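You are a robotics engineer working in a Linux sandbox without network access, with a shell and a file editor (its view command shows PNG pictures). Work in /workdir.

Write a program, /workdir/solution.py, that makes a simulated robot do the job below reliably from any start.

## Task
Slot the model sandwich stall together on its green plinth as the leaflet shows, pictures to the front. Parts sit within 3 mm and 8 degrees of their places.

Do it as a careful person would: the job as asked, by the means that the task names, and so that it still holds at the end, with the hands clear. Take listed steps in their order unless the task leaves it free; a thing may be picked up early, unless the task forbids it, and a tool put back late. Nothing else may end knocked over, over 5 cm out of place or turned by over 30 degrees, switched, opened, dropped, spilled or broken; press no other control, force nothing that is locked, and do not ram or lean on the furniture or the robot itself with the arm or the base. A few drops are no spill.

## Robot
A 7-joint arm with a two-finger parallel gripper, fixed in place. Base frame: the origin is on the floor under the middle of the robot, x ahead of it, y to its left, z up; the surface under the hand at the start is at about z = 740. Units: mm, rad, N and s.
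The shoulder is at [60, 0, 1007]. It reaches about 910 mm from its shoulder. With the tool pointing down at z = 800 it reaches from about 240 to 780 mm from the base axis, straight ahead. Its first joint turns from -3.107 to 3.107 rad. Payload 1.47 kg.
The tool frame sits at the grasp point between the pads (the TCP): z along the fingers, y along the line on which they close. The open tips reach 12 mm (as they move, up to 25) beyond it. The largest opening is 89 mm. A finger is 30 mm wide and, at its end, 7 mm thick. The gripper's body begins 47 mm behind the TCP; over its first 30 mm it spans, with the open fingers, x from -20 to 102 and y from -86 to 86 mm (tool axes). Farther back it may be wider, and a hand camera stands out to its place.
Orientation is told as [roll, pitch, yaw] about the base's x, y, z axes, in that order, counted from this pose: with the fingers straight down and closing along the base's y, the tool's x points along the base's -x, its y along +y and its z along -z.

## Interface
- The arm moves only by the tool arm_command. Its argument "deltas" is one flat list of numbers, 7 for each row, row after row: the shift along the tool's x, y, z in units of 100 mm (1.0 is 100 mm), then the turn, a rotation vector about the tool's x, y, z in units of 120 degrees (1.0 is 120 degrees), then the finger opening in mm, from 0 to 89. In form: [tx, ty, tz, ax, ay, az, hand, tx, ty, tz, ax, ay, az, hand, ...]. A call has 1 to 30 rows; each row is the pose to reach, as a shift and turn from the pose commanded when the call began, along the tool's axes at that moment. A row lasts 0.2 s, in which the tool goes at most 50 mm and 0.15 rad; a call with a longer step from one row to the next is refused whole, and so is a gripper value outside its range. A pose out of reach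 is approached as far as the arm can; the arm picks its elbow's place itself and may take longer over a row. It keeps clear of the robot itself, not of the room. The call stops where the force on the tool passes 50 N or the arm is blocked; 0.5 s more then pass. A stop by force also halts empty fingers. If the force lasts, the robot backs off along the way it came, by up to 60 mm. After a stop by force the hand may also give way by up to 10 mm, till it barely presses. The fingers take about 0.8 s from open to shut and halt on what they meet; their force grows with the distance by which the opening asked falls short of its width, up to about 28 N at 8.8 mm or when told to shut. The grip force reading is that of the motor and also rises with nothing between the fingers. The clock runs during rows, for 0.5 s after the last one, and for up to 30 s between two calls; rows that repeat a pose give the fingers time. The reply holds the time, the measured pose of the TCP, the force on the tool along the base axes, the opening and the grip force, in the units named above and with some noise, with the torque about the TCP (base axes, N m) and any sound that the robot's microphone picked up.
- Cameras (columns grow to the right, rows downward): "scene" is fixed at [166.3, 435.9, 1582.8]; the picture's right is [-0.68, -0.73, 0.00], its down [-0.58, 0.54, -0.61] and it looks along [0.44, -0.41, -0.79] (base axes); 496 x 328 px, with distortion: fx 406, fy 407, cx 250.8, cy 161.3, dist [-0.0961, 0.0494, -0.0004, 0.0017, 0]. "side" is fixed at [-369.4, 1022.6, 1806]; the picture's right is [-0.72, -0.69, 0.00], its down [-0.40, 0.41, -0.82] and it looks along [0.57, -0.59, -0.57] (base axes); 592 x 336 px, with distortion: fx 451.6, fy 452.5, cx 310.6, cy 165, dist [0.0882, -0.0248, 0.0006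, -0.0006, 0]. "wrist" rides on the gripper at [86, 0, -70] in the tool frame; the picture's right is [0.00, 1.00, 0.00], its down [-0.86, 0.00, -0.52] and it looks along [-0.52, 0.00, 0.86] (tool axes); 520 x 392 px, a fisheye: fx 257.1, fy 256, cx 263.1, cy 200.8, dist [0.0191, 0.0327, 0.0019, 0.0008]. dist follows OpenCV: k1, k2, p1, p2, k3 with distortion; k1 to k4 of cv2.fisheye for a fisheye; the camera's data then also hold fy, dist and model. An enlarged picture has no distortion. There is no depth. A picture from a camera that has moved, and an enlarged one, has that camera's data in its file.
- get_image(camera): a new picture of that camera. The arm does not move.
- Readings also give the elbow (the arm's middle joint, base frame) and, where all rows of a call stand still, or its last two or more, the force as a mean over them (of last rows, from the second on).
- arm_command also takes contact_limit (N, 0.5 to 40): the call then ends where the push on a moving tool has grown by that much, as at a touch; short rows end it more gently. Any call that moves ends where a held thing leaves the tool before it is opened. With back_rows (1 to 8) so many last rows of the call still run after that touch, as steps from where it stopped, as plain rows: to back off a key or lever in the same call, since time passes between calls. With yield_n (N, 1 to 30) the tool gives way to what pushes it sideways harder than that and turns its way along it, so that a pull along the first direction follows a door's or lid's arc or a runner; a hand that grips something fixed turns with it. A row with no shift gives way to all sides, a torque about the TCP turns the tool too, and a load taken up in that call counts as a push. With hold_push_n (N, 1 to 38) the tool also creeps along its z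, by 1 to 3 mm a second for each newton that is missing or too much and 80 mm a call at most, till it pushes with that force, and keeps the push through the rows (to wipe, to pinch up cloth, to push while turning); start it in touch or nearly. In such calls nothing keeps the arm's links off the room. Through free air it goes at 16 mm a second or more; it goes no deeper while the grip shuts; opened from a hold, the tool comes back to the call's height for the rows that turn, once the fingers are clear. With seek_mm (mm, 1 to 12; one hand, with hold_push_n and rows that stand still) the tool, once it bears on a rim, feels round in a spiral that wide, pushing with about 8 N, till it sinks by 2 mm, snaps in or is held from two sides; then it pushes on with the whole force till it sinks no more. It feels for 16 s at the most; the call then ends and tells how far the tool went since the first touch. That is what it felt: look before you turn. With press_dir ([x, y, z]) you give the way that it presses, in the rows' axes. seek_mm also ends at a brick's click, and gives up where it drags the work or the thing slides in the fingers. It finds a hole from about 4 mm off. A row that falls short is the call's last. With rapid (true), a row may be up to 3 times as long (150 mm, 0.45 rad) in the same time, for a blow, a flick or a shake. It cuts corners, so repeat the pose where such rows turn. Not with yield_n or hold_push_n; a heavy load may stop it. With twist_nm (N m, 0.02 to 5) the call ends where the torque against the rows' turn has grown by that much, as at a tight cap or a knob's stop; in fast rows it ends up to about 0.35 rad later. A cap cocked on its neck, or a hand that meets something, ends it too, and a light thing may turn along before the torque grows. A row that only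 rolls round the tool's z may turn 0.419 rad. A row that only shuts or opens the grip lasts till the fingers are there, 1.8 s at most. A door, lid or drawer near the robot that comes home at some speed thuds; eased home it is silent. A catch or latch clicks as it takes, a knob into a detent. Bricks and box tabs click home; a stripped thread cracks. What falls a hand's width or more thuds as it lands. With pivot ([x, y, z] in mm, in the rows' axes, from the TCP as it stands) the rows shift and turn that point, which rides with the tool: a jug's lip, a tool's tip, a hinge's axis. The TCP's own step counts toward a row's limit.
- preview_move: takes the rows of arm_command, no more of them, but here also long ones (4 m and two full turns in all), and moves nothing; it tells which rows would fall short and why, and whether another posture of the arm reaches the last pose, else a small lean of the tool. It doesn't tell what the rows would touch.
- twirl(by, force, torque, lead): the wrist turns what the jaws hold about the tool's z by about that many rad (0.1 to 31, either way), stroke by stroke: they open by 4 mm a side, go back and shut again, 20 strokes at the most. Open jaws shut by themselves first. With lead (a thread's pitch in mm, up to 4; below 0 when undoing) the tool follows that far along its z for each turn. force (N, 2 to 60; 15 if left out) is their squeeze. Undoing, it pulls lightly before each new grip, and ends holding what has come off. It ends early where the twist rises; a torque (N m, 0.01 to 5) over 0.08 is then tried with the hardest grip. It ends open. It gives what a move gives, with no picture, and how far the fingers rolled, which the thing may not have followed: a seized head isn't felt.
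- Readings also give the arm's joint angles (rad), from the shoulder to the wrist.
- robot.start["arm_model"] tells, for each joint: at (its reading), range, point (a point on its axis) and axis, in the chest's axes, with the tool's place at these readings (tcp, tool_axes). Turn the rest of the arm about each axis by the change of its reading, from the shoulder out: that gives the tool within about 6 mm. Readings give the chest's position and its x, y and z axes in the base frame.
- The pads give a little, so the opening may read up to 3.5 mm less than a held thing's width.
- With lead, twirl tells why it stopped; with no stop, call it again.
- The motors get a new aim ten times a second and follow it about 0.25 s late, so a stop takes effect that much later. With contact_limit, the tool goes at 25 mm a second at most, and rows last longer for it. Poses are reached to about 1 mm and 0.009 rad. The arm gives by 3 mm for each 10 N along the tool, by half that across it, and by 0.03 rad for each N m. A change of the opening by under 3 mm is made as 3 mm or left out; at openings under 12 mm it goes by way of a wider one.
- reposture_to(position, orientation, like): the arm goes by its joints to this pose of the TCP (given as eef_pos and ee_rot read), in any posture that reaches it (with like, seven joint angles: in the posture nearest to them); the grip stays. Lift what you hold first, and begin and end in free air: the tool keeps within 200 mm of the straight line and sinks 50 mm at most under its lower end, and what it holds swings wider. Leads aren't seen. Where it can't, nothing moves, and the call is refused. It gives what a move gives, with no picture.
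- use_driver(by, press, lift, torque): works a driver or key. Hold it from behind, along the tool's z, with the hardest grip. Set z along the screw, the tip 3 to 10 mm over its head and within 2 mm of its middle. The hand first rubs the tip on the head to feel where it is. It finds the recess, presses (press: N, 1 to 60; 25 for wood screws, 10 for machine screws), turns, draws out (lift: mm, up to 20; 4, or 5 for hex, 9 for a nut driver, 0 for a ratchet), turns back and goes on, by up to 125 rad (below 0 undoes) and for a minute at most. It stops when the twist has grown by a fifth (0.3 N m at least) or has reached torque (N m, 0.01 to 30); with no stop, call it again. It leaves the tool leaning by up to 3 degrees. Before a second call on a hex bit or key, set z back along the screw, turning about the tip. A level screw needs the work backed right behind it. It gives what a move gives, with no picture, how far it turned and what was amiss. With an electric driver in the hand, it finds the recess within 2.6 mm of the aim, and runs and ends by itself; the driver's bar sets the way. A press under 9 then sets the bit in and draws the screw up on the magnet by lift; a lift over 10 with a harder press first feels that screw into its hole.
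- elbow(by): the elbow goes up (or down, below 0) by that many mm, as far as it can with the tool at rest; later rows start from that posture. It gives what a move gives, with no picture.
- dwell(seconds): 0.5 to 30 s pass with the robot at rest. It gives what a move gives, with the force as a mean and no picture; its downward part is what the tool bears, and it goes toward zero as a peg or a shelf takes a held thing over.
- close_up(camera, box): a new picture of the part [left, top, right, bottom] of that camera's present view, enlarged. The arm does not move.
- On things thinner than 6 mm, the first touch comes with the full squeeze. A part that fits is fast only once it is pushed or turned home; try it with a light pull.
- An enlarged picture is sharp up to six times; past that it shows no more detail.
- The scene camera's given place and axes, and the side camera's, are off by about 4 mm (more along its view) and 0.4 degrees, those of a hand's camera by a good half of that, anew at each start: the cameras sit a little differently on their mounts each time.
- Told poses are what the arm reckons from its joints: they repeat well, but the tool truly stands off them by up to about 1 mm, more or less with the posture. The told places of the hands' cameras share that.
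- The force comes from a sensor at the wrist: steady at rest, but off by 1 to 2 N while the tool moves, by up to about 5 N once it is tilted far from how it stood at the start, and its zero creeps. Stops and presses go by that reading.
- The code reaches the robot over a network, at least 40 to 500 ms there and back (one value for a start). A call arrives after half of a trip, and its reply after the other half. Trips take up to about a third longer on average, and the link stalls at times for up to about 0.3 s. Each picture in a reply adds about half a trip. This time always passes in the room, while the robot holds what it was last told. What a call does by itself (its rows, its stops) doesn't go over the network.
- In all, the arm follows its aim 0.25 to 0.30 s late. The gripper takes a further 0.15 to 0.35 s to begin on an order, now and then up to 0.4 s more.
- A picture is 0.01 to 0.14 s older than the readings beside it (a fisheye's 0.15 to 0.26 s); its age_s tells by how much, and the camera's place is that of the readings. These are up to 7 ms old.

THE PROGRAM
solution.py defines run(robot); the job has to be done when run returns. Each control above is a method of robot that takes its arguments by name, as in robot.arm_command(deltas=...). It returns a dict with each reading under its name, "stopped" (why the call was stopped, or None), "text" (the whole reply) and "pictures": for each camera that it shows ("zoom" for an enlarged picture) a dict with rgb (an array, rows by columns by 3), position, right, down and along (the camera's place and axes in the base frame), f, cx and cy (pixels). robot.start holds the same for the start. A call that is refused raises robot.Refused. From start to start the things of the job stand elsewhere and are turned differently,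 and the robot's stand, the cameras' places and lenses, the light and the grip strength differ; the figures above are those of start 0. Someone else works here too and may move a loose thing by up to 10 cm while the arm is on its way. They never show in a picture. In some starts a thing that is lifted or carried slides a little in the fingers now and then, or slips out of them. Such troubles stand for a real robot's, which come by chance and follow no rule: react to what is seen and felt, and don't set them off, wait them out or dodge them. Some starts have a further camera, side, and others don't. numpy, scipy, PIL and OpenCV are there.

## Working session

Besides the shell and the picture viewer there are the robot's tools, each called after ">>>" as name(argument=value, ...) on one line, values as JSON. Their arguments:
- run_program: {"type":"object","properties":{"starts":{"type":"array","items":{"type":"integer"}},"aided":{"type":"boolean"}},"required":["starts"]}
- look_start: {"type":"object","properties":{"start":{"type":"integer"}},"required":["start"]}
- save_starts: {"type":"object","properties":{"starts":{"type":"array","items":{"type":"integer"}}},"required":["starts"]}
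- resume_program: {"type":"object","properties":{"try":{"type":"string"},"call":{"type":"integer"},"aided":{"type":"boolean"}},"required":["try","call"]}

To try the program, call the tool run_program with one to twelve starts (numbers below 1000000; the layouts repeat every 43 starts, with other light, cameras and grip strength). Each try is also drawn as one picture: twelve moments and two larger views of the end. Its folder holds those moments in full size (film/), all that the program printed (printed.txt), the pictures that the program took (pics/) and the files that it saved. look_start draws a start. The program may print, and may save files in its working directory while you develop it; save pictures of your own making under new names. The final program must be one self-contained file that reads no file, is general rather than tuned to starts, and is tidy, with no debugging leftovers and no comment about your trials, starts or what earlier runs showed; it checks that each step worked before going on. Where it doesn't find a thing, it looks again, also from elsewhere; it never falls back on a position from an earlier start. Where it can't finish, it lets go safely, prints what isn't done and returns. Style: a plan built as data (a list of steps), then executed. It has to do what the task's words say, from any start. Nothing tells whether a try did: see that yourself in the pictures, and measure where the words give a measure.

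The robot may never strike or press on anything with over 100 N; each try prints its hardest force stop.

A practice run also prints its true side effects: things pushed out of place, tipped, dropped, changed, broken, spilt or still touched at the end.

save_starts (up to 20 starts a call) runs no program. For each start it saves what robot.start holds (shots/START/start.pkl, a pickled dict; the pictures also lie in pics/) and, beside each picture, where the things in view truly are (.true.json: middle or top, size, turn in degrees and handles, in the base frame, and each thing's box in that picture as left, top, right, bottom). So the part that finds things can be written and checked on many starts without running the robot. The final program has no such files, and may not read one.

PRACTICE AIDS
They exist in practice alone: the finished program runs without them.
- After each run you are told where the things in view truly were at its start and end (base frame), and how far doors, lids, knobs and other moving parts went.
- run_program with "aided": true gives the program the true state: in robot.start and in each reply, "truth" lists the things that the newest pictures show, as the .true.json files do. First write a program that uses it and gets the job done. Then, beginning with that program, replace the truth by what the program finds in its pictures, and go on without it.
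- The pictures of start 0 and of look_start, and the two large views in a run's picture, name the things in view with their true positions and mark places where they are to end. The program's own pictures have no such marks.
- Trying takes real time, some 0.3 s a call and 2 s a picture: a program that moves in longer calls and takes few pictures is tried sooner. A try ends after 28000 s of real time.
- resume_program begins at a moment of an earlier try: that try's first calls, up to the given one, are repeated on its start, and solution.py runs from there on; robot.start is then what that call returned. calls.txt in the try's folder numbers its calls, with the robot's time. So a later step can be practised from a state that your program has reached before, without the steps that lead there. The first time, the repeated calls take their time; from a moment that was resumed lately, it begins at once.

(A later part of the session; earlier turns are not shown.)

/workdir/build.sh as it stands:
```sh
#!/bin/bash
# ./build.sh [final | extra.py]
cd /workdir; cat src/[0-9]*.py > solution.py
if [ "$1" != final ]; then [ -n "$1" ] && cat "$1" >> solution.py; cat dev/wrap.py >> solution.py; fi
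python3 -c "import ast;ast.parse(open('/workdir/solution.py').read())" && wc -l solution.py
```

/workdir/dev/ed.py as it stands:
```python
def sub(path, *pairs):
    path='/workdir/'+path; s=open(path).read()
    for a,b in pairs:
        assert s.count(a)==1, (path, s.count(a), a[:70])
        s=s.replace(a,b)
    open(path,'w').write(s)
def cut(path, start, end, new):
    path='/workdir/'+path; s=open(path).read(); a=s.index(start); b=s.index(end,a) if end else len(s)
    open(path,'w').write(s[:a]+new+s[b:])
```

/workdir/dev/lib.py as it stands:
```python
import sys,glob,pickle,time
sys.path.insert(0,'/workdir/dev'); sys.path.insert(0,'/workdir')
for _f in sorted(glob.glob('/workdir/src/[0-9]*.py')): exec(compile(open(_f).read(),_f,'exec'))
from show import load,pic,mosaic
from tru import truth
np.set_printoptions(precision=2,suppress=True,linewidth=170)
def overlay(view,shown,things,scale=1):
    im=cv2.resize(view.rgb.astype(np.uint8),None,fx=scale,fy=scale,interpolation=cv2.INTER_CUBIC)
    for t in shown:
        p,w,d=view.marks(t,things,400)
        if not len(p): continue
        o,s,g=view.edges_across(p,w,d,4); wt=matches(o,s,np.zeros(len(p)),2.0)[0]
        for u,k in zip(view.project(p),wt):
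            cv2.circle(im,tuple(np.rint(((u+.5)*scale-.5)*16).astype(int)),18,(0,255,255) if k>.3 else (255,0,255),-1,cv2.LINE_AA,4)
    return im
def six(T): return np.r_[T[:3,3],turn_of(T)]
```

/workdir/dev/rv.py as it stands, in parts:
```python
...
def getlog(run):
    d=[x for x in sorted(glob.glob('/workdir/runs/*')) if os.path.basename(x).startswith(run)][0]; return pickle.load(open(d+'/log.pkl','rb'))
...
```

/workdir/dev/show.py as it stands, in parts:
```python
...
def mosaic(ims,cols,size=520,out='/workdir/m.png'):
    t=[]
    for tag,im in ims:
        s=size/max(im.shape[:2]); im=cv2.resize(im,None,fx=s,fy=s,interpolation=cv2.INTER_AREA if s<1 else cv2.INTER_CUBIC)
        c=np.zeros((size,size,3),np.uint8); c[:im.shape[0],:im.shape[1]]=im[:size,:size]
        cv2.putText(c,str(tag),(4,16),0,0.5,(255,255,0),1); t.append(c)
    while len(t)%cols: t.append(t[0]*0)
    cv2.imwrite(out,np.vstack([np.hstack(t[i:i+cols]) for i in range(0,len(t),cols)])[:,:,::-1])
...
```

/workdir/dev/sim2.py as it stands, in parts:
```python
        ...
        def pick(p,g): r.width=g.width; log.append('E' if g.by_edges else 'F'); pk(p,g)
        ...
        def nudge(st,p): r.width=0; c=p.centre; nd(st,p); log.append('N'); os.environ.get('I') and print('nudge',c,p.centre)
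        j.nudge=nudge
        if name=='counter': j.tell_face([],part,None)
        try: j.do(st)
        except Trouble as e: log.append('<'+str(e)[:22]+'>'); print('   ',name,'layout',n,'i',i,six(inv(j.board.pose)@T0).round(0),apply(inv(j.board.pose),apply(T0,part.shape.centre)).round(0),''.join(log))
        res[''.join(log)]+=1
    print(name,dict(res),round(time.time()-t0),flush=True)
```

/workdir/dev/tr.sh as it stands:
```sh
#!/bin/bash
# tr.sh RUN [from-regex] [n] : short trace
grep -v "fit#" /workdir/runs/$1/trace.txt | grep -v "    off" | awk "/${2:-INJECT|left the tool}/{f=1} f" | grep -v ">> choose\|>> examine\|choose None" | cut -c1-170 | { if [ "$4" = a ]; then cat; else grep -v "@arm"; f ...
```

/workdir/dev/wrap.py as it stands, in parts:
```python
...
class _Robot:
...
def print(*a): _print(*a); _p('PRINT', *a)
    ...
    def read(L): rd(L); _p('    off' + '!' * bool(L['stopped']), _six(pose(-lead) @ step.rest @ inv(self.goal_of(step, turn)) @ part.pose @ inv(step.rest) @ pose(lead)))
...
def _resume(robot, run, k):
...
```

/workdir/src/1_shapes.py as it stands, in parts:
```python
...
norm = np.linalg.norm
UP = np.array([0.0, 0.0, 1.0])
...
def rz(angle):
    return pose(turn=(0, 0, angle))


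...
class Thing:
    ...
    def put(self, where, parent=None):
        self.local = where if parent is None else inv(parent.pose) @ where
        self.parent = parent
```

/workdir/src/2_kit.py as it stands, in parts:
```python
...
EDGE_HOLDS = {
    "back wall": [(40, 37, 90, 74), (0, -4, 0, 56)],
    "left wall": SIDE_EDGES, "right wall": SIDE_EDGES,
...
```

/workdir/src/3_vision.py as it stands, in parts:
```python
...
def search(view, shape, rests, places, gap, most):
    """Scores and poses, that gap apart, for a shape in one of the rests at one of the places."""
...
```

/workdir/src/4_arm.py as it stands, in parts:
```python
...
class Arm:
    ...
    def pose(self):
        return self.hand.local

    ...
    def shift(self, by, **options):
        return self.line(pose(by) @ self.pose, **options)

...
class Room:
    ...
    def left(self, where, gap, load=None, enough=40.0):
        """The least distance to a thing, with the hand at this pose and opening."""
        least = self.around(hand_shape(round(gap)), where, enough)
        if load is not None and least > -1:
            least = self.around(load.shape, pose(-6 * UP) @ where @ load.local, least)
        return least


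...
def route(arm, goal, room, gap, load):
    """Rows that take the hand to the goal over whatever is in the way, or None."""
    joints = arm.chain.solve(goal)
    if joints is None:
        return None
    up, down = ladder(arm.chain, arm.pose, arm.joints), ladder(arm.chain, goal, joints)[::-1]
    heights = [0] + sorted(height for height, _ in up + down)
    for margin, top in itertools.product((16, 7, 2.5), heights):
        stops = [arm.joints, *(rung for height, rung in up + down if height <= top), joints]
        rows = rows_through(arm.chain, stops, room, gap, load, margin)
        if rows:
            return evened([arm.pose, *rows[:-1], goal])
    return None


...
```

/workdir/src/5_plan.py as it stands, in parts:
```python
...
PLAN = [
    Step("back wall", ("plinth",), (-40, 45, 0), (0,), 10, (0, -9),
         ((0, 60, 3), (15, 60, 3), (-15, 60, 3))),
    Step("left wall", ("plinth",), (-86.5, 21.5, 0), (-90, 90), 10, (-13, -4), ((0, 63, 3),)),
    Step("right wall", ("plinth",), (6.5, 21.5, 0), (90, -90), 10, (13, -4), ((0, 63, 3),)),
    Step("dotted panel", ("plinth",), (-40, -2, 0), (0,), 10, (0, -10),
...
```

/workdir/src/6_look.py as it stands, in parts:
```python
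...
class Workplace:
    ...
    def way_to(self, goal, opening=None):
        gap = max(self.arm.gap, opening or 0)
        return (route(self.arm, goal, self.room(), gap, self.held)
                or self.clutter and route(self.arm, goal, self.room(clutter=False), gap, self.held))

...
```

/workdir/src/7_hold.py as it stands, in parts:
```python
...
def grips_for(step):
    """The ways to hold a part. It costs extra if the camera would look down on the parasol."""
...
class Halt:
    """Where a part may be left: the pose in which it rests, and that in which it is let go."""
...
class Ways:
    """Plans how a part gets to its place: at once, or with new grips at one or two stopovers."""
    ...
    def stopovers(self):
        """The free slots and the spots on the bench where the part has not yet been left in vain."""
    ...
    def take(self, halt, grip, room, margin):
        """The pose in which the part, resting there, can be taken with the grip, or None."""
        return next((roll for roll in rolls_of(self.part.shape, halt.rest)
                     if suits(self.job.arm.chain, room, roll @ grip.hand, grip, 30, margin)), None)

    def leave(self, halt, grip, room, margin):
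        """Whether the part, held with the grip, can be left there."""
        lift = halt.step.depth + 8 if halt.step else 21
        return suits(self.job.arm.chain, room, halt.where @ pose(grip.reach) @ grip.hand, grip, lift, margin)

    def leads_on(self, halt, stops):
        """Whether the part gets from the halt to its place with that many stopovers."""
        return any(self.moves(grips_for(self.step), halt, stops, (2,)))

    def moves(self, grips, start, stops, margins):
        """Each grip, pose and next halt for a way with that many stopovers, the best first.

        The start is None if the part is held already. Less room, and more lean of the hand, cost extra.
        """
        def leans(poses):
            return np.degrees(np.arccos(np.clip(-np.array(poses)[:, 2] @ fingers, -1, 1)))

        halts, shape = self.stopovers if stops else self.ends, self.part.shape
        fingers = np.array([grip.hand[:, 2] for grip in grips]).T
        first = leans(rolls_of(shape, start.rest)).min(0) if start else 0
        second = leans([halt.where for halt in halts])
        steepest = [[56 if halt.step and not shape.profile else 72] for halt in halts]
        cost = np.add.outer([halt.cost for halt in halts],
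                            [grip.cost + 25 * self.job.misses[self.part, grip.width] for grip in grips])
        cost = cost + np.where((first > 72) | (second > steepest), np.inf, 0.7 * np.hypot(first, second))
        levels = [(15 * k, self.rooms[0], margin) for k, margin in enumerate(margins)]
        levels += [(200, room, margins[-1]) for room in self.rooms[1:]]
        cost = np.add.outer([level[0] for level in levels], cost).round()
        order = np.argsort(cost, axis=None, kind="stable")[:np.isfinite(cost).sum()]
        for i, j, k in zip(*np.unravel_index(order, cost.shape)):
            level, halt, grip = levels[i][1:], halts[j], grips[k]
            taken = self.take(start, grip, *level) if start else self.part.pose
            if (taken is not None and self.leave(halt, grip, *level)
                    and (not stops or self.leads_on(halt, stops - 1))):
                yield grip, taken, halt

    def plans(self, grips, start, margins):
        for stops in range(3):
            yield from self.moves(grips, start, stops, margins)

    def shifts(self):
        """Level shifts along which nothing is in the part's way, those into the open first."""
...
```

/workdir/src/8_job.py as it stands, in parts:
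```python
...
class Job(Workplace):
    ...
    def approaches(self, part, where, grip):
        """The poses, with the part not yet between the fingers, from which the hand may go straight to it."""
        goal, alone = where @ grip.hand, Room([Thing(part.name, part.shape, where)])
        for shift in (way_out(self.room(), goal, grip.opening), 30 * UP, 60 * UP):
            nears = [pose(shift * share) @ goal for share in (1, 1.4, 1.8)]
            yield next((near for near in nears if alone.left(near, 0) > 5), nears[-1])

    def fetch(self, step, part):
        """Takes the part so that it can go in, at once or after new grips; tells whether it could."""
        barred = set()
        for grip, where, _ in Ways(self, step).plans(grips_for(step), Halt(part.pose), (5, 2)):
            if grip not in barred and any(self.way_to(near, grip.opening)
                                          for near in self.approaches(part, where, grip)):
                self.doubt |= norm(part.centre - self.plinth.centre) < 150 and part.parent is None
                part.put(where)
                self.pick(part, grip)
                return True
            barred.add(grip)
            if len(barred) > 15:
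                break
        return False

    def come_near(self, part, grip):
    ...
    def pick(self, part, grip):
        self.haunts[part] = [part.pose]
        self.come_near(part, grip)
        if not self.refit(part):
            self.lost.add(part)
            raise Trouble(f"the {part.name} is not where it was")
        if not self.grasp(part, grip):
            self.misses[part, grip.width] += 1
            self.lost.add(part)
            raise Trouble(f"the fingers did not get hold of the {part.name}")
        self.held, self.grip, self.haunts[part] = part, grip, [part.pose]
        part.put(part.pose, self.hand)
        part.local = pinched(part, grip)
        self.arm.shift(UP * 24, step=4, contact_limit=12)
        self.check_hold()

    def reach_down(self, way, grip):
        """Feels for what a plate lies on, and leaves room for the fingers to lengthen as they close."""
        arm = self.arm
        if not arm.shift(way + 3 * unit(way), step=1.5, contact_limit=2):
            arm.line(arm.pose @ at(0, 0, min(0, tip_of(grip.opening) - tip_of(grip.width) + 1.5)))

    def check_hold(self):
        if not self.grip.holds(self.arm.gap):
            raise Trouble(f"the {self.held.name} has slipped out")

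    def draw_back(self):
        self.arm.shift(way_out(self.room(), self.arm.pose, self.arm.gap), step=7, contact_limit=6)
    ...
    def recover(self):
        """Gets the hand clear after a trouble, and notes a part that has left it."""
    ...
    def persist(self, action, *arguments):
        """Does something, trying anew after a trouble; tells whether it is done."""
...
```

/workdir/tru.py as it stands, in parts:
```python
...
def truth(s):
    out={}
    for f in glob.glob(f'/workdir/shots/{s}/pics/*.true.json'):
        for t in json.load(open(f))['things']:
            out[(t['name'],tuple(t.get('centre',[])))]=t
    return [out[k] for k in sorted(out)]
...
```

```bash
cd /workdir/dev; export OMP_NUM_THREADS=1 OPENBLAS_NUM_THREADS=1; cat >> sim2.py <<'E'
E
python3 - <<'E'
import sys; sys.path.insert(0,'/workdir/dev')
from ed import *
sub('dev/sim2.py',("        j.nudge=nudge\n","""        j.nudge=nudge
        if os.environ.get('V'):
            tv=j.travel
            def travel(g,*a): t0=time.time(); ok=tv(g,*a); print('  travel',ok,six(g).round(0),round(time.time()-t0,1),'t',round(time.time()-t00),r.q,flush=True); return ok
            j.travel=travel; t00=time.time()
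"""))
E
(V=1 I=7 timeout 100 python3 sim2.py 8 1 "back wall" 2>&1 | head -30 | cut -c1-150 > /tmp/a.txt &  V=1 I=5 timeout 100 python3 sim2.py 8 1 "back wall" 2>&1 | head -30 | cut -c1-150 > /tmp/b.txt; wait); cat /tmp/a.txt; echo; cat /tmp/b.txt
```

```text
  travel True [ 682.  350.  823. -160.    0.    0.] 0.6 t 12 [-0.07  1.13  0.91  1.14 -0.56  1.    0.66]
nudge [682.11 303.16 757.5 ] [682.11 273.16 757.5 ]
  travel True [ 656.  273.  910. -180.    0.    0.] 0.4 t 13 [-0.08  0.9   0.91  1.16 -0.68  1.38  0.75]
    back wall layout 32 i 7 [-213.  107.    2.  -47.   96.  -96.] [-188.   87.    2.] N<there is no way to hol>
back wall {'N<there is no way to hol>': 1} 18

  travel True [ 709.  182.  820. -145.  -79.  -32.] 0.2 t 4 [ 0.17  0.68  0.06  1.63  0.5   0.58 -1.17]
  travel False [ 428.  206.  787. -143.  -82.  -32.] 1.4 t 13 [ 0.19  0.75  0.06  1.57  0.5   0.56 -1.16]
  travel False [ 446.  142.  787. -164.  -44.  -36.] 2.0 t 16 [ 0.19  0.75  0.06  1.57  0.5   0.56 -1.16]
  travel False [ 428.  156.  787. -143.  -82.  -32.] 1.5 t 18 [ 0.19  0.75  0.06  1.57  0.5   0.56 -1.16]
  travel False [ 455.  120.  787. -176.   -0.  -39.] 1.3 t 45 [ 0.19  0.75  0.06  1.57  0.5   0.56 -1.16]
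  travel False [ 405.  160.  787. -113. -113.  -25.] 1.3 t 46 [ 0.19  0.75  0.06  1.57  0.5   0.56 -1.16]
  travel False [ 455.  170.  787. -176.   -0.  -39.] 1.4 t 49 [ 0.19  0.75  0.06  1.57  0.5   0.56 -1.16]
  travel False [ 405.  210.  787. -113. -113.  -25.] 1.3 t 50 [ 0.19  0.75  0.06  1.57  0.5   0.56 -1.16]
  travel False [451.  97. 787. 164. -44.  36.] 1.4 t 52 [ 0.19  0.75  0.06  1.57  0.5   0.56 -1.16]
  travel False [449. 143. 784. 169.  45. -22.] 1.2 t 54 [ 0.19  0.75  0.06  1.57  0.5   0.56 -1.16]
  travel False [429. 159. 784. 148.  86. -20.] 1.2 t 55 [ 0.19  0.75  0.06  1.57  0.5   0.56 -1.16]
  travel False [451. 147. 787. 164. -44.  36.] 1.3 t 57 [ 0.19  0.75  0.06  1.57  0.5   0.56 -1.16]
  travel False [ 383.  151.  787.  -79. -136.  -17.] 1.2 t 58 [ 0.19  0.75  0.06  1.57  0.5   0.56 -1.16]
  travel False [437.  79. 787. 143. -82.  32.] 1.4 t 60 [ 0.19  0.75  0.06  1.57  0.5   0.56 -1.16]
  travel False [ 457.  170.  784. -178.   -0.   23.] 1.4 t 62 [ 0.19  0.75  0.06  1.57  0.5   0.56 -1.16]
  travel False [429. 209. 784. 148.  86. -20.] 1.3 t 64 [ 0.19  0.75  0.06  1.57  0.5   0.56 -1.16]
  travel False [ 454.   96.  784. -169.   45.   22.] 1.4 t 66 [ 0.19  0.75  0.06  1.57  0.5   0.56 -1.16]
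  travel False [ 457.  120.  784. -178.   -0.   23.] 1.3 t 68 [ 0.19  0.75  0.06  1.57  0.5   0.56 -1.16]
  travel False [405. 162. 784. 119. 119. -16.] 1.3 t 70 [ 0.19  0.75  0.06  1.57  0.5   0.56 -1.16]
  travel False [ 383.  201.  787.  -79. -136.  -17.] 1.9 t 72 [ 0.19  0.75  0.06  1.57  0.5   0.56 -1.16]
  travel False [437. 129. 787. 143. -82.  32.] 2.4 t 75 [ 0.19  0.75  0.06  1.57  0.5   0.56 -1.16]
  travel False [ 369.  133.  787.  -40. -150.   -9.] 1.4 t 77 [ 0.19  0.75  0.06  1.57  0.5   0.56 -1.16]
  travel False [ 454.  146.  784. -169.   45.   22.] 1.5 t 78 [ 0.19  0.75  0.06  1.57  0.5   0.56 -1.16]
  travel False [405. 212. 784. 119. 119. -16.] 1.3 t 80 [ 0.19  0.75  0.06  1.57  0.5   0.56 -1.16]
  travel False [ 438.   76.  784. -148.   86.   20.] 1.4 t 82 [ 0.19  0.75  0.06  1.57  0.5   0.56 -1.16]
  travel False [382. 154. 784.  83. 144. -11.] 1.7 t 84 [ 0.19  0.75  0.06  1.57  0.5   0.56 -1.16]
  travel False [ 455.  106.  812. -137.   11.  -30.] 1.3 t 86 [ 0.19  0.75  0.06  1.57  0.5   0.56 -1.16]
  travel False [ 453.  129.  812. -133.  -24.  -16.] 1.2 t 88 [ 0.19  0.75  0.06  1.57  0.5   0.56 -1.16]
  travel False [ 441.  149.  812. -121.  -57.   -1.] 1.2 t 89 [ 0.19  0.75  0.06  1.57  0.5   0.56 -1.16]
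  travel False [ 369.  183.  787.  -40. -150.   -9.] 1.4 t 91 [ 0.19  0.75  0.06  1.57  0.5   0.56 -1.16]
```

```bash
cd /workdir; cat > /tmp/e3.py <<'E'
import sys; sys.path.insert(0,'/workdir/dev')
from ed import *
sub('src/7_hold.py',
("""            taken = self.take(start, grip, *level) if start else self.part.pose
            if (taken is not None and self.leave(halt, grip, *level)
                    and (not stops or self.leads_on(halt, stops - 1))):
                yield grip, taken, halt
""","""            if stops or self.leave(halt, grip, *level):
                taken = self.take(start, grip, *level) if start else self.part.pose
                if (taken is not None and self.leave(halt, grip, *level)
                        and (not stops or self.leads_on(halt, stops - 1))):
                    yield grip, taken, halt
"""),
("""    def plans(self, grips, start, margins):
        for stops in range(3):
            yield from self.moves(grips, start, stops, margins)
""","""    def plans(self, grips, start, margins):
        """The best first moves of the ways with no, one and two stopovers."""
        for stops in range(3):
            yield from itertools.islice(self.moves(grips, start, stops, margins), 12)
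"""))
sub('src/8_job.py',
("""        barred = set()
        for grip, where, _ in Ways(self, step).plans(grips_for(step), Halt(part.pose), (5, 2)):
            if grip not in barred and any(self.way_to(near, grip.opening)
                                          for near in self.approaches(part, where, grip)):
                self.doubt |= norm(part.centre - self.plinth.centre) < 150 and part.parent is None
                part.put(where)
                self.pick(part, grip)
                return True
            barred.add(grip)
            if len(barred) > 15:
                break
        return False
""","""        for grip, where, _ in Ways(self, step).plans(grips_for(step), Halt(part.pose), (5, 2)):
            if any(self.way_to(near, grip.opening) for near in self.approaches(part, where, grip)):
                self.doubt |= part.parent is None and norm(part.centre - self.plinth.centre) < 150
                part.put(where)
                self.pick(part, grip)
                return True
        return False
"""),
("""        self.arm.shift(UP * 24, step=4, contact_limit=12)
        self.check_hold()

""","""        self.arm.shift(UP * 24, step=4, contact_limit=12)
        self.check_hold()
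        self.step_aside()

    def step_aside(self):
        \"\"\"Moves the held part off a neighbour that it would brush on its way up.\"\"\"
        arm, room = self.arm, self.room()
        shifts = [rz(way)[:3, 0] * length for length in (0, 8, 18) for way in range(0, 360, 45)][7:]
        best = max(shifts, key=lambda shift: min(
            room.left(pose(shift + z * UP) @ arm.pose, arm.gap, self.held, 3) for z in range(0, 61, 15)))
        if best.any():
            arm.shift(best, step=4, contact_limit=3)

"""))
sub('src/4_arm.py',("(16, 7, 2.5), heights","(16, 7, 2.5, 0.5), heights"))
sub('src/2_kit.py',('"back wall": [(40, 37, 90, 74), (0, -4, 0, 56)],','"back wall": [(40, 37, 90, 74), (0, -4, 0, 56), (47, 37, 90, 74)],'))
E
python3 /tmp/e3.py; export OMP_NUM_THREADS=1 OPENBLAS_NUM_THREADS=1; cd dev; python3 - <<'E'
from tru import truth
for n in range(0,43,3):
    T=truth(n); c=[t for t in T if t['name']=='model chalkboard'][0]['centre']; L=[t for t in T if 'leaflet' in t['name'] or 'instruction' in t['name']]
    print(n,c[0]+80,c[1]+145,[(t.get('centre'),t.get('size'),t.get('yaw'),t.get('tilt')) for t in L])
E
(timeout 500 python3 sim2.py 8 1 wall panel counter roof sign > /tmp/a.txt 2>&1 &  timeout 500 python3 sim2.py 8 1 tree table parasol chalk > /tmp/b.txt 2>&1; wait); cat /tmp/a.txt /tmp/b.txt
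```

```text
0 595.0 115.0 []
3 645.0 165.0 []
6 645.0 115.0 []
9 645.0 65.0 [([906.0, 8.0, 873.0], [420.0, 193.0, 265.0], -86.0, 0)]
12 645.0 115.0 []
15 595.0 115.0 []
18 595.0 165.0 [([852.0, 161.0, 873.0], [420.0, 193.0, 265.0], -91.0, 0)]
21 595.0 215.0 []
24 595.0 215.0 []
27 595.0 115.0 []
30 645.0 165.0 []
33 595.0 115.0 []
36 645.0 15.0 []
39 595.0 115.0 []
42 645.0 15.0 []
    back wall layout 42 i 5 [-124.   80.    2.  -32. -108.  108.] [-141.   53.    2.] E<there is no place for >
    back wall layout 32 i 7 [-213.  107.    2.  -47.   96.  -96.] [-188.   87.    2.] N<there is no way to hol>
back wall {'EdE!F!': 2, 'E!F!': 4, 'E<there is no place for >': 1, 'N<there is no way to hol>': 1} 452  File "/tmp/e3.py", line 17
    ""","""    def plans(self, grips, start, margins):
        ^^^^^^^^^^^^^^^^^^^^^^^^^^^^^^^^^^^^^^^^^^^^^^
SyntaxError: invalid syntax. Perhaps you forgot a comma?
```

```bash
cd /workdir; python3 - <<'E'
s=open('/tmp/e3.py').read()
s=s.replace('        """The best first moves of the ways with no, one and two stopovers."""','        \\"\\"\\"The best first moves of the ways with no, one and two stopovers.\\"\\"\\"')
open('/tmp/e3.py','w').write(s)
E
python3 /tmp/e3.py && { export OMP_NUM_THREADS=1 OPENBLAS_NUM_THREADS=1; cd dev; (V=1 I=7 timeout 100 python3 sim2.py 8 1 "back wall" 2>&1 | head -30 | cut -c1-150 > /tmp/a.txt &  V=1 I=5 timeout 100 python3 sim2.py 8 1 "back wall" 2>&1 | head -20 | cut -c1-150 > /tmp/b.txt; wait); cat /tmp/a.txt; echo; cat /tmp/b.txt; }
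```

```text
  travel True [ 682.  350.  823. -160.    0.    0.] 0.5 t 19 [-0.07  1.13  0.91  1.14 -0.56  1.    0.66]
nudge [682.11 303.16 757.5 ] [682.11 273.16 757.5 ]
  travel True [ 656.  273.  910. -180.    0.    0.] 0.2 t 20 [-0.08  0.9   0.91  1.16 -0.68  1.38  0.75]
    back wall layout 32 i 7 [-213.  107.    2.  -47.   96.  -96.] [-188.   87.    2.] N<there is no way to hol>
back wall {'N<there is no way to hol>': 1} 24

  travel True [ 709.  182.  820. -145.  -79.  -32.] 0.2 t 5 [ 0.17  0.68  0.06  1.63  0.5   0.58 -1.17]
  travel True [ 428.  206.  787. -143.  -82.  -32.] 1.0 t 15 [ 0.51  0.12  0.06  2.58  1.3   0.2  -1.74]
['E', 'd'] [-134. -207.  -14.  -30. -110.  110.] grip [ 45. -26.  37. -88.  20. -20.] [ 0.5   0.1   0.06  2.59  1.26  0.2  -1.7 ]
  travel True [ 384.  165.  894. -180.    0.    0.] 0.1 t 15 [ 0.41 -0.26  0.06  2.53  0.02  0.86  0.46]
  travel True [ 441.  229.  796.   69. -120.   29.] 0.2 t 16 [ 0.64  0.75  0.06  1.53 -0.29  1.62  2.89]
  travel True [615.  59. 884.  -6. 134. -14.] 0.4 t 17 [ 0.01  0.19  0.06  2.23 -1.87  0.21 -1.37]
['E', '!'] [   1.    0.   68.    0. -102.    0.] grip [  43.  -27.   37.   42. -101. -101.] [ 0.03  0.13  0.06  2.29 -1.88  0.22 -1.35]
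  travel True [ 619.   45.  970. -180.    0.    0.] 0.2 t 17 [ 0.03  0.3   0.06  1.65 -0.02  1.19  0.09]
  travel True [645. 137. 866.  93. -93.  50.] 0.3 t 18 [ 0.51  0.99  0.06  1.04 -0.85  1.74  2.27]
  travel True [ 636.   28.  869. -101.  101.   42.] 0.6 t 19 [-0.27  0.59  0.06  1.63  0.78  1.24  0.97]
['F', '!'] [-40.   0.  16.   0.   0.   0.] grip [ 27.  -0.  72. 166.  -0. -69.] [-0.31  0.64  0.06  1.54  0.75  1.3   0.97]
back wall {'EdE!F!': 1} 19
```

```bash
cd /workdir/dev; export OMP_NUM_THREADS=1 OPENBLAS_NUM_THREADS=1; (nohup python3 sim2.py 8 1 left right panel counter roof sign tree table parasol chalk > /tmp/a.txt 2>&1 &); cd ..; cat dev/x.py; cat /tmp/x.py | head -30; for s in 10 16 21 23 26 4 41 30 3 40 2; do echo "== $s"; grep -n "snap#\|INJECT\|PRINT" runs/033_start$s/trace.txt | cut -d: -f2- | cut -c1-90 | tail -7; done
```

```text
from sim2 import *
rng=np.random.default_rng(0); st=STEPS['sign']; r,j=setup(41,PLAN.index(st),rng); part=j.things['sign']
part.put(j.board.pose@at(-200,-80,-2)@rz(180)); j.go_and_see(part.centre,230)
print(j.board.pose[:3,3]); room=j.room(part); goal=j.goal_of(st,0)
for g in grips_for(st)[:42:3]:
    a=part.pose@g.hand; b=goal@g.hand
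    print(six(g.hand@DOWN).round(0),j.suits(room,a,g,30,2),j.suits(room,b,g,18,2),round(room.left(a,g.opening),1),round(room.left(b,g.opening),1),j.arm.chain.solve(a) is not None,j.arm.chain.solve(b) is not None)

def run(robot):
    job = _resume(robot, RUN, SNAP); arm = job.arm; part = job.things[NAME]
    B = job.board.pose[:3, :3]
    for mode, (d, lean, gap, yaw, push, step) in enumerate([((-1, 0, 0), 0, 0, 90, 5, 4), ((-1, -.3, 0), 0, 20, 90, 5, 4), ((1, 0.2, 0), 30, 0, 90, 5, 4), ((-1, 0, 0), 30, 0, 90, 5, 4), ((0, -1, 0), 30, 0, 90, 3, 4), ((0, 1, 0), 0, 0, 90, 3, 8)]):
        c = part.centre; top = c + UP * 1.5; d = B @ unit(np.array(d, float)) * 30
        H = rz(yaw) @ (ry(lean)) @ DOWN
        tips = apply(H, corners((-13.5, 13.5), (-6.5, 6.5), (tip_of(gap),))); low = tips[tips[:, 2] < tips[:, 2].min() + 0.5].mean(0)
        H = pose(top - low) @ H
        if not job.travel(pose(12 * UP) @ H, gap): print('no way'); continue
        arm.shift(-20 * UP, step=2, contact_limit=2)
        n = int(30 / step)
        r = arm.follow([arm.pose] * 4 + [pose(d * (k + 1) / n) @ arm.pose for k in range(n)], hold_push_n=push, press_dir=[float(v) for v in -arm.pose[2, :3]])
        F = arm.force
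        arm.shift(25 * UP)
        job.go_and_see(c + d, 220); view = arm.look(grid(c + d, 70, 70))
        q = job.best_fit([view], part, [pose(d * s) @ part.pose for s in (0, .25, .5, .75, 1)], (3, 0, 3, 0, 6, 0))
        print(mode, r, F, 'moved', part.centre - c, 'wanted', d, round(q, 2))
RUN, SNAP, NAME = '033_start10', -2, 'sign'
== 10
[180 415] INJECT DROP sign [601.03 142.93 904.27]
[181 417] PRINT Trouble: the arm stopped on its way (dropped for practice).
[197 468] snap#16 fetch
[197 468] PRINT Trouble: there is no way to hold the sign.
[200 480] snap#17 withdraw
[201 484] PRINT Not fitted: sign, dark tree, pale tree, table, parasol, chalkboard.
[201 484] PRINT calls 201 time 484.0 pics 61 cpu 109
== 16
[132 314] INJECT DROP roof [523.69  52.69 885.75]
[133 316] PRINT Trouble: the arm stopped on its way (dropped for practice).
[143 352] snap#12 fetch
[143 352] PRINT Trouble: there is no way to hold the roof.
[146 369] snap#13 withdraw
[148 377] PRINT Not fitted: roof, sign, dark tree, pale tree, table, parasol, chalkboard.
[148 377] PRINT calls 148 time 377.2 pics 42 cpu 66
== 21
[237 604] INJECT DROP roof [541.89 276.97 897.33]
[238 606] PRINT Trouble: the arm stopped on its way (dropped for practice).
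[249 639] snap#23 fetch
[249 639] PRINT Trouble: there is no way to hold the roof.
[252 655] snap#24 withdraw
[254 662] PRINT Not fitted: roof, sign, dark tree, pale tree, table, parasol, chalkboard.
[254 662] PRINT calls 254 time 662.3 pics 73 cpu 425
== 23
[394 904] INJECT DROP counter [524.04 102.95 829.26]
[395 906] PRINT Trouble: the arm stopped on its way (dropped for practice).
[404 931] snap#27 fetch
[404 931] PRINT Trouble: there is no way to hold the counter.
[407 944] snap#28 withdraw
[408 948] PRINT Not fitted: counter, roof, sign, dark tree, pale tree, table, parasol, cha
[408 948] PRINT calls 408 time 948.0 pics 98 cpu 192
== 26
[222 547] INJECT DROP counter [525.87 155.51 857.82]
[223 550] PRINT Trouble: the arm stopped on its way (dropped for practice).
[232 575] snap#18 fetch
[232 575] PRINT Trouble: there is no way to hold the counter.
[235 589] snap#19 withdraw
[236 594] PRINT Not fitted: counter, roof, sign, dark tree, pale tree, table, parasol, cha
[236 594] PRINT calls 236 time 593.5 pics 74 cpu 156
== 4
[185 450] INJECT DROP counter [522.93  53.76 858.63]
[186 453] PRINT Trouble: the arm stopped on its way (dropped for practice).
[263 801] snap#16 fetch
[263 801] PRINT Trouble: there is no way to hold the counter.
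[266 815] snap#17 withdraw
[268 822] PRINT Not fitted: counter, roof, sign, dark tree, pale tree, table, parasol, cha
[268 822] PRINT calls 268 time 822.5 pics 86 cpu 258
== 41
[134 330] snap#13 deliver
[135 334] INJECT DROP right wall [725.93 -33.28 871.15]
[136 336] PRINT Trouble: the arm stopped on its way (dropped for practice).
[368 1287] PRINT Trouble: the right wall was not found.
[371 1299] snap#14 withdraw
[374 1308] PRINT Not fitted: right wall, dotted panel, counter, roof, sign, dark tree, pal
[374 1308] PRINT calls 374 time 1307.9 pics 140 cpu 508
== 30
[276 626] snap#15 deliver
[306 679] snap#16 fetch
[312 704] snap#17 deliver
[319 716] PRINT Trouble: no grip on the back wall lets it go in.
[322 722] snap#18 withdraw
[324 730] PRINT Not fitted: back wall, left wall, right wall, dotted panel, counter, roof,
[324 730] PRINT calls 324 time 729.5 pics 82 cpu 191
== 3
[340 674] snap#20 deliver
[349 690] snap#21 fetch
[355 713] snap#22 deliver
[376 742] PRINT Trouble: no grip on the back wall lets it go in.
[379 747] snap#23 withdraw
[381 755] PRINT Not fitted: back wall, left wall, right wall, dotted panel, counter, roof,
[381 755] PRINT calls 381 time 754.6 pics 80 cpu 203
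== 40
[296 778] snap#25 deliver
[372 878] PRINT Trouble: the counter does not go in.
[374 882] snap#26 deliver
[394 928] snap#27 fetch
[401 949] snap#28 deliver
[409 986] PRINT Trouble: the plinth is not where it was.
[413 995] PRINT calls 413 time 994.6 pics 102 cpu 205
== 2
[974 2168] snap#51 fetch
[982 2197] snap#52 deliver
[991 2215] snap#53 fetch
[997 2231] snap#54 deliver
[1006 2249] snap#55 withdraw
[1007 2254] PRINT The stall is complete.
[1007 2254] PRINT calls 1007 time 2254.1 pics 196 cpu 316
```

```bash
cd /workdir; cat > dev/res.py <<'E'

def run(robot):
    import re, glob
    here = np.array(robot.dwell(seconds=0.5)['eef_pos']); found = []
    for name, call, more in CASES:
        pos = snap = None
        for l in open(glob.glob(f'/workdir/runs/{name}')[0] + '/trace.txt'):
            m = re.match(r'\[(\d+) \d+\] (.*)', l)
            if not m: continue
            if int(m[1]) > call: break
            if m[2].startswith('@'): pos = np.array(re.search(r'\[([^\]]*)\]', m[2])[1].split(), float)
            if m[2].startswith('snap#') and 'withdraw' not in m[2]: snap = int(m[2].split()[0][5:]), int(m[1])
        found.append((norm(pos - here), name, call, more, snap))
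    _, name, call, more, (k, at_call) = min(found)
    job = _resume(robot, name + '/', k); print('resumed', name, k)
    if at_call < call: job.recover()
    left = [s for s in PLAN if job.things[s.part].parent is not job.plinth]
    job.doubt = True
    for step in left[:more]:
        if not job.persist(job.do, step): print('FAILED', step.part); break
    else: job.persist(job.inspect)
    job.persist(job.withdraw)
E
cat > /tmp/cases.py <<'E'
CASES = [('033_start10', 197, 1), ('033_start16', 133, 1), ('033_start21', 238, 1), ('033_start23', 404, 1), ('033_start26', 232, 1), ('033_start4', 186, 1), ('033_start41', 136, 1)]
E
cat dev/res.py /tmp/cases.py > /tmp/r.py; ./build.sh /tmp/r.py; grep -n "^\[13[1-3] " runs/033_start16/trace.txt | cut -c1-140; cat /tmp/a.txt
```

```text
2247 solution.py
278:[131 311] @arm 1 [680.4  67.5 839.6] [  0.    0.3 -89.7] F [ 0.1 -0.3  0. ] g 12.9 27.8 j3 0.326  
279:[132 314] @arm 11 [524.5  52.1 913.8] [ -0.1   0.3 -90.3] F [-0.2 -0.1  0.5] g 16.7 0.0 j3 0.37  
280:[132 314] INJECT DROP roof [523.69  52.69 885.75]
281:[133 316] @arm 4 [524.4  51.8 913.6] [ -0.1   0.3 -90.2] F [ 0.  -0.4  0.4] g 0.0 22.8 j3 0.37  
282:[133 316] PRINT Trouble: the arm stopped on its way (dropped for practice).
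283:[133 316] >> recover
```

>>> resume_program(try="033_start10", call=197, aided=true)

```text
start 10: the program ran to its end; ended at 473 s after 1 calls; force stops 0; side effects: none; picture: runs/036_start10/film.png
truly, at the start (base frame, mm): stall back wall middle [735.0, 265.0, 788.0], turned -90.0 degrees; stall side wall middle [650.0, 305.0, 791.0], turned -90.0 degrees; stall side wall middle [735.0, -175.0, 791.0], turned -90.0 degrees; dotted stall panel middle [650.0, -135.0, 770.0], turned -90.0 degrees; model chalkboard middle [565.0, -80.0, 771.0], turned -90.0 degrees; dark tree half middle [735.0, -100.0, 787.0], turned -90.0 degrees; stall counter middle [730.0, -10.0, 769.0], turned -90.0 degrees; striped stall roof middle [729.0, 117.0, 774.0], turned -90.0 degrees; stall sign middle [565.0, 265.0, 767.0], turned -90.0 degrees; pale tree half middle [650.0, 225.0, 780.0], turned -90.0 degrees; model table middle [565.0, -130.0, 764.0], turned -90.0 degrees; model parasol middle [565.0, -188.0, 783.0], turned -90.0 degrees; stall plinth middle [600.0, 65.0, 764.0], turned -90.0 degrees
truly, at the end (base frame, mm): stall back wall middle [646.0, 105.0, 804.0], turned -90.0 degrees; stall side wall middle [624.0, 152.0, 807.0], turned -1.0 degrees; stall side wall middle [623.0, 59.0, 807.0], turned 179.0 degrees; dotted stall panel middle [599.0, 105.0, 786.0], turned -91.0 degrees; model chalkboard middle [565.0, -80.0, 771.0], turned -90.0 degrees; dark tree half middle [735.0, -100.0, 787.0], turned -90.0 degrees; stall counter middle [600.0, 105.0, 807.0], turned -91.0 degrees; striped stall roof middle [618.0, 106.0, 848.0], turned -91.0 degrees; stall sign middle [607.0, 204.0, 757.0], turned -90.0 degrees; pale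 tree half middle [650.0, 225.0, 780.0], turned -90.0 degrees; model table middle [565.0, -130.0, 764.0], turned -90.0 degrees; model parasol middle [565.0, -188.0, 783.0], turned -90.0 degrees; stall plinth middle [601.0, 65.0, 764.0], turned -91.0 degrees; stall parts board middle [645.0, 65.0, 756.0], turned -90.0 degrees; stall leaflet middle [903.0, 46.0, 873.0], turned -90.0 degrees; yellow napkin middle [730.0, 541.0, 763.0], its own corners [[683.0, 555.0, 740.0], [653.0, 506.0, 792.0], [830.0, 519.0, 768.0], [771.0, 505.0, 740.0]], 20% lying open
ume
    L = _pk.load(open(glob.glob(f'/workdir/runs/{run}*')[0] + '/log.pkl', 'rb')); s = L['snaps'][k]; now = robot.start
                 ~~~~^^^^^^^^^^^^^^^^^^^^^^^^^^^^^^^^^^^^^^^^^^^^^^^^^^^^^^^^^^
FileNotFoundError: [Errno 2] No such file or directory: '/workdir/runs/033_start10/film/log.pkl'

calls 1 time 473.3 pics 0 cpu 1
```

```bash
cd /workdir; sed -i "s#glob.glob(f'/workdir/runs/{run}\*')\[0\]#sorted(glob.glob(f'/workdir/runs/{run}*'))[0]#" dev/wrap.py; sed -i "s#name + '/', k#name, k#" dev/res.py; cat dev/res.py /tmp/cases.py > /tmp/r.py; ./build.sh /tmp/r.py; grep -n "sorted(glob" dev/wrap.py | cut -c1-100
```

```text
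2247 solution.py
100:    L = _pk.load(open(sorted(glob.glob(f'/workdir/runs/{run}*'))[0] + '/log.pkl', 'rb')); s = L[
```

>>> resume_program(try="033_start10", call=197, aided=true)

```text
start 10: the program ran to its end; ended at 507 s after 10 calls; force stops 0; side effects: none; picture: runs/037_start10/film.png
truly, at the start (base frame, mm): stall back wall middle [735.0, 265.0, 788.0], turned -90.0 degrees; stall side wall middle [650.0, 305.0, 791.0], turned -90.0 degrees; stall side wall middle [735.0, -175.0, 791.0], turned -90.0 degrees; dotted stall panel middle [650.0, -135.0, 770.0], turned -90.0 degrees; model chalkboard middle [565.0, -80.0, 771.0], turned -90.0 degrees; dark tree half middle [735.0, -100.0, 787.0], turned -90.0 degrees; stall counter middle [730.0, -10.0, 769.0], turned -90.0 degrees; striped stall roof middle [729.0, 117.0, 774.0], turned -90.0 degrees; stall sign middle [565.0, 265.0, 767.0], turned -90.0 degrees; pale tree half middle [650.0, 225.0, 780.0], turned -90.0 degrees; model table middle [565.0, -130.0, 764.0], turned -90.0 degrees; model parasol middle [565.0, -188.0, 783.0], turned -90.0 degrees; stall plinth middle [600.0, 65.0, 764.0], turned -90.0 degrees
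truly, at the end (base frame, mm): stall back wall middle [646.0, 105.0, 804.0], turned -90.0 degrees; stall side wall middle [624.0, 152.0, 807.0], turned -1.0 degrees; stall side wall middle [623.0, 59.0, 807.0], turned 179.0 degrees; dotted stall panel middle [599.0, 105.0, 786.0], turned -91.0 degrees; model chalkboard middle [565.0, -80.0, 771.0], turned -90.0 degrees; dark tree half middle [735.0, -100.0, 787.0], turned -90.0 degrees; stall counter middle [600.0, 105.0, 807.0], turned -91.0 degrees; striped stall roof middle [618.0, 106.0, 848.0], turned -91.0 degrees; stall sign middle [607.0, 204.0, 757.0], turned -90.0 degrees; pale tree half middle [650.0, 225.0, 780.0], turned -90.0 degrees; model table middle [565.0, -130.0, 764.0], turned -90.0 degrees; model parasol middle [565.0, -188.0, 783.0], turned -90.0 degrees; stall plinth middle [601.0, 65.0, 764.0], turned -91.0 degrees; stall parts board middle [645.0, 65.0, 756.0], turned -90.0 degrees; stall leaflet middle [903.0, 46.0, 873.0], turned -90.0 degrees
resumed 033_start10 16
Trouble: there is no way to hold the sign.
FAILED sign
calls 10 time 507.0 pics 7 cpu 14
```

>>> resume_program(try="033_start16", call=133, aided=true)

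```text
start 16: the program ran to its end; ended at 384 s after 20 calls; force stops 0; side effects: none; picture: runs/038_start16/film.png
truly, at the start (base frame, mm): stall back wall middle [685.0, 215.0, 788.0], turned -90.0 degrees; stall side wall middle [600.0, 255.0, 791.0], turned -90.0 degrees; stall side wall middle [685.0, -225.0, 791.0], turned -90.0 degrees; dotted stall panel middle [600.0, -185.0, 770.0], turned -90.0 degrees; model chalkboard middle [515.0, -130.0, 771.0], turned -90.0 degrees; dark tree half middle [685.0, -150.0, 787.0], turned -90.0 degrees; stall counter middle [680.0, -60.0, 769.0], turned -90.0 degrees; striped stall roof middle [679.0, 67.0, 774.0], turned -90.0 degrees; stall sign middle [515.0, 215.0, 767.0], turned -90.0 degrees; pale tree half middle [600.0, 175.0, 780.0], turned -90.0 degrees; model table middle [515.0, -180.0, 764.0], turned -90.0 degrees; model parasol middle [515.0, -238.0, 783.0], turned -90.0 degrees; stall plinth middle [550.0, 15.0, 764.0], turned -90.0 degrees; stall parts board middle [595.0, 15.0, 756.0], turned -90.0 degrees
truly, at the end (base frame, mm): stall back wall middle [595.0, 51.0, 804.0], turned -90.0 degrees; stall side wall middle [572.0, 98.0, 807.0], turned 180.0 degrees; stall side wall middle [572.0, 5.0, 807.0], turned 179.0 degrees; dotted stall panel middle [548.0, 51.0, 786.0], turned -90.0 degrees; model chalkboard middle [515.0, -130.0, 771.0], turned -90.0 degrees; dark tree half middle [685.0, -150.0, 787.0], turned -90.0 degrees; stall counter middle [549.0, 51.0, 807.0], turned -90.0 degrees; striped stall roof middle [645.0, 61.0, 769.0], turned -92.0 degrees; stall sign middle [515.0, 215.0, 767.0], turned -90.0 degrees; pale tree half middle [600.0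, 175.0, 780.0], turned -90.0 degrees; model table middle [515.0, -180.0, 764.0], turned -90.0 degrees; model parasol middle [516.0, -238.0, 783.0], turned -90.0 degrees; stall plinth middle [550.0, 12.0, 764.0], turned -90.0 degrees; stall parts board middle [595.0, 15.0, 756.0], turned -90.0 degrees; stall leaflet middle [857.0, -32.0, 873.0], turned -92.0 degrees
resumed 033_start16 11
Trouble: there is no way to hold the roof.
FAILED roof
calls 20 time 383.8 pics 11 cpu 22
```

```bash
cd /workdir; cat /tmp/a.txt; for r in runs/037* runs/038*; do echo "=== $r"; dev/tr.sh $(basename $r) resumed 50 | grep -v "snap#\|>> sight\|>> seat\|>> fetch"; done
```

```text
    left wall layout 41 i 1 [-127.   -8.    2.  -15. -120.  120.] [-135.  -42.    2.] <there is no way to hol>
left wall {'E!F!': 4, '<there is no way to hol>': 1, 'EdE!F!': 3} 213
right wall {'NNEpF!': 1, 'EpF!': 5, 'EdEpF!': 2} 157
dotted panel {'EpF!': 8} 55
    counter layout 10 i 4 [ -8. -30.  16.   0.   0.  92.] [ -8. -30.  19.] <there is no way to hol>
    counter layout 21 i 5 [ 56.  -8.  28.  71. -67. -67.] [53. -8. 28.] N<there is no way to hol>
counter {'E!': 2, 'NEdE!': 1, 'NNE!': 1, 'NFdE!': 1, '<there is no way to hol>': 1, 'N<there is no way to hol>': 1, 'FdE!': 1} 41
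    roof layout 39 i 1 [-68. -93.  30.  25. 178.   0.] [-69. -94.  27.] N<there is no way to hol>
Traceback (most recent call last):
  File "/workdir/dev/sim2.py", line 35, in <module>
    j.go_and_see(part.centre,230)
                 ^^^^^^^^^^^
  File "/workdir/src/1_shapes.py", line 291, in centre
    return apply(self.pose, self.shape.centre)
  File "/workdir/src/1_shapes.py", line 71, in apply
    return np.asarray(points, float) @ a[:3, :3].T + a[:3, 3]
                                       ~^^^^^^^^
TypeError: 'NoneType' object is not subscriptable
=== runs/037_start10
[2 475] PRINT resumed 033_start10 16
[2 475] >> inspect
[6 484] << inspect back wall [-0.6  0.1 -0.2] 0.8; left wall [-0.3  0.9  0.6] 0.6; right wall [0.1 0.9 0.4] 0.2; dotted panel [-0.3  0.1  0. ] 0.1; counter [-0.4  0.1  0.
[6 484] << fetch False cpu 1.4
[6 484] >> nudge sign
[6 484] PRINT Trouble: there is no way to hold the sign.
[6 484] >> recover
[9 501] PRINT FAILED sign
[10 507] PRINT calls 10 time 507.0 pics 7 cpu 14
=== runs/038_start16
[2 319] PRINT resumed 033_start16 11
[2 319] >> recover
[4 324] >> find roof
[12 347] << examine (array([583.49,  60.39, 778.6 ]), True) cpu 13.5
[12 347] << find (array([609.77,  55.08, 787.04]), 96, []) cpu 18.5
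[12 347] >> inspect
[14 363]    TRUTH roof true[645.  61. 769.] y-92.0 t166 err[-35.2  -5.9  18. ]
[16 369]    TRUTH roof true[645.  61. 769.] y-92.0 t166 err[-35.2  -5.9  18. ]
[16 369] << inspect back wall [0.1 0.1 0.4] 0.3; left wall [-0.   0.1 -0. ] 0.3; right wall [-0.1  0.2  0.2] 0.1; dotted panel [-0.3 -0.2  0.5] 0.1; counter [0.4 0.7 0.5]
[16 369] << fetch False cpu 0.5
[16 369] >> nudge roof
[16 369] PRINT Trouble: there is no way to hold the roof.
[16 369] >> recover
[19 378] PRINT FAILED roof
[20 384] PRINT calls 20 time 383.8 pics 11 cpu 22
```

```bash
cd /workdir; grep "fit#\|TRUTH" runs/038_start16/trace.txt | head -75 | grep -v TRUTH | cut -c1-110 | paste - - | sed 's/\[[0-9]* [0-9]*\] *//g; s/roof:\[[^]]*\]//' | cut -c1-120; cd dev; python3 - <<'E'
from rv import *
A=getlog('037_start10'); B=getlog('038_start16')
ims=[]
for L,ks in ((A,(0,1)),(B,(0,1,2,3,4,5))):
    for k in ks:
        v=L['views'][k]; ims.append((f'v{k}',np.ascontiguousarray(v['lens']['rgb'][::-1,::-1])))
mosaic(ims,4,400)
E
```

```text
fit#0 v[6, 7] q=0.72 	fit# credence 0.40 [587.57  44.99 777.8 ] 173
fit#1 v[6, 7] q=0.55 	fit# credence 0.89 [586.28  43.58 779.55] 7
fit#2 v[6, 7] q=0.59 	fit# credence 0.92 [586.78  59.64 778.32] 8
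fit#3 v[6, 7] q=0.37 	fit# credence 0.73 [569.66  60.34 782.58] 178
fit#4 v[6, 7] q=0.38 	fit# credence 0.40 [611.86  61.88 762.29] 9
fit#5 v[6, 7] q=0.36 	fit# credence 0.40 [608.33  60.49 764.86] 10
fit#6 v[6, 7] q=0.22 	fit# credence 0.40 [615.58  56.64 761.23] 6
fit#7 v[6, 7] q=0.47 	fit# credence 0.40 [617.7   90.94 768.79] 178
fit#8 v[6, 7, 8] q=0.57 	fit# credence 0.87 [586.47  60.43 779.94] 8
fit#9 v[6, 7, 8] q=0.35 	fit# credence 1.00 [626.55  57.57 815.71] 73
fit#10 v[6, 7, 8] q=0.74 	fit# credence 1.00 [609.81  54.46 786.8 ] 96
fit#11 v[6, 7, 8] q=0.34 	fit# credence 0.94 [624.96  66.46 810.43] 73
fit#12 v[6, 7, 8] q=0.66 	fit# credence 0.59 [610.37  44.15 781.05] 96
fit#13 v[6, 7, 8] q=0.35 	fit# credence 1.00 [625.88  57.18 813.27] 73
fit#14 v[6, 7, 8] q=0.74 	fit# credence 1.00 [609.74  46.99 787.13] 96
fit#15 v[6, 7, 8] q=0.49 	fit# credence 0.82 [610.99  52.73 790.34] 84
fit#16 v[6, 7, 8] q=0.24 	fit# credence 0.92 [626.73  53.45 818.27] 67
fit#17 v[6, 7, 8] q=0.36 	fit# credence 0.94 [625.64  49.14 815.32] 72
fit#18 v[6, 7, 8] q=0.76 	fit# credence 0.89 [609.98  49.14 784.68] 96
fit#19 v[6, 7, 8] q=0.75 	fit# credence 1.00 [609.77  55.08 787.04] 96
fit#20 v[6, 7, 8] q=0.49 	fit# credence 0.75 [611.06  54.45 788.28] 85
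fit#21 v[6, 7, 8] q=0.58 	fit# credence 0.40 [608.26  53.6  787.05] 84
fit#22 v[6, 7, 8] q=0.65 	fit# credence 0.96 [610.02  53.9  784.12] 95
fit#23 v[9, 10] q=0.98 plinth:[-0.11 -0.64  0.    0.    0.   -0.04]	fit#24 v[9, 10] q=0.88 back wall:[-0.05  0.21  0.02 
fit#25 v[9, 10] q=0.73 back wall:[ 0.02 -0.32  0.    0.56  0.03  0.23]	fit#26 v[9, 10] q=0.52 back wall:[-0.25  0.85 -0.
fit#27 v[9, 10] q=0.90 left wall:[ 0.25 -0.25  0.42  0.05  0.14 -0.51]	fit#28 v[9, 10] q=0.50 left wall:[-0.41 -0.28  0.
fit#29 v[9, 10] q=0.64 left wall:[ 0.31  0.78 -0.   -0.73  0.05 -0.34]	fit#30 v[9, 10] q=0.90 right wall:[-0.01 -0.05  0
fit#31 v[9, 10] q=0.57 right wall:[-0.34 -0.6   0.17  0.51  0.01 -0.14]	fit#32 v[9, 10] q=0.49 right wall:[ 0.7   0.5   
fit#33 v[9, 10] q=0.00 dotted panel:[ 0.  0. -0.  0.  0.  0.]	fit#34 v[9, 10] q=0.00 dotted panel:[ 0.  0. -0.  0.  0.  
fit#35 v[9, 10] q=0.00 dotted panel:[ 0.1   0.45 -0.01 -0.28  0.01  0.29]	fit#36 v[9, 10] q=0.83 counter:[ 0.38  0.17  0
```

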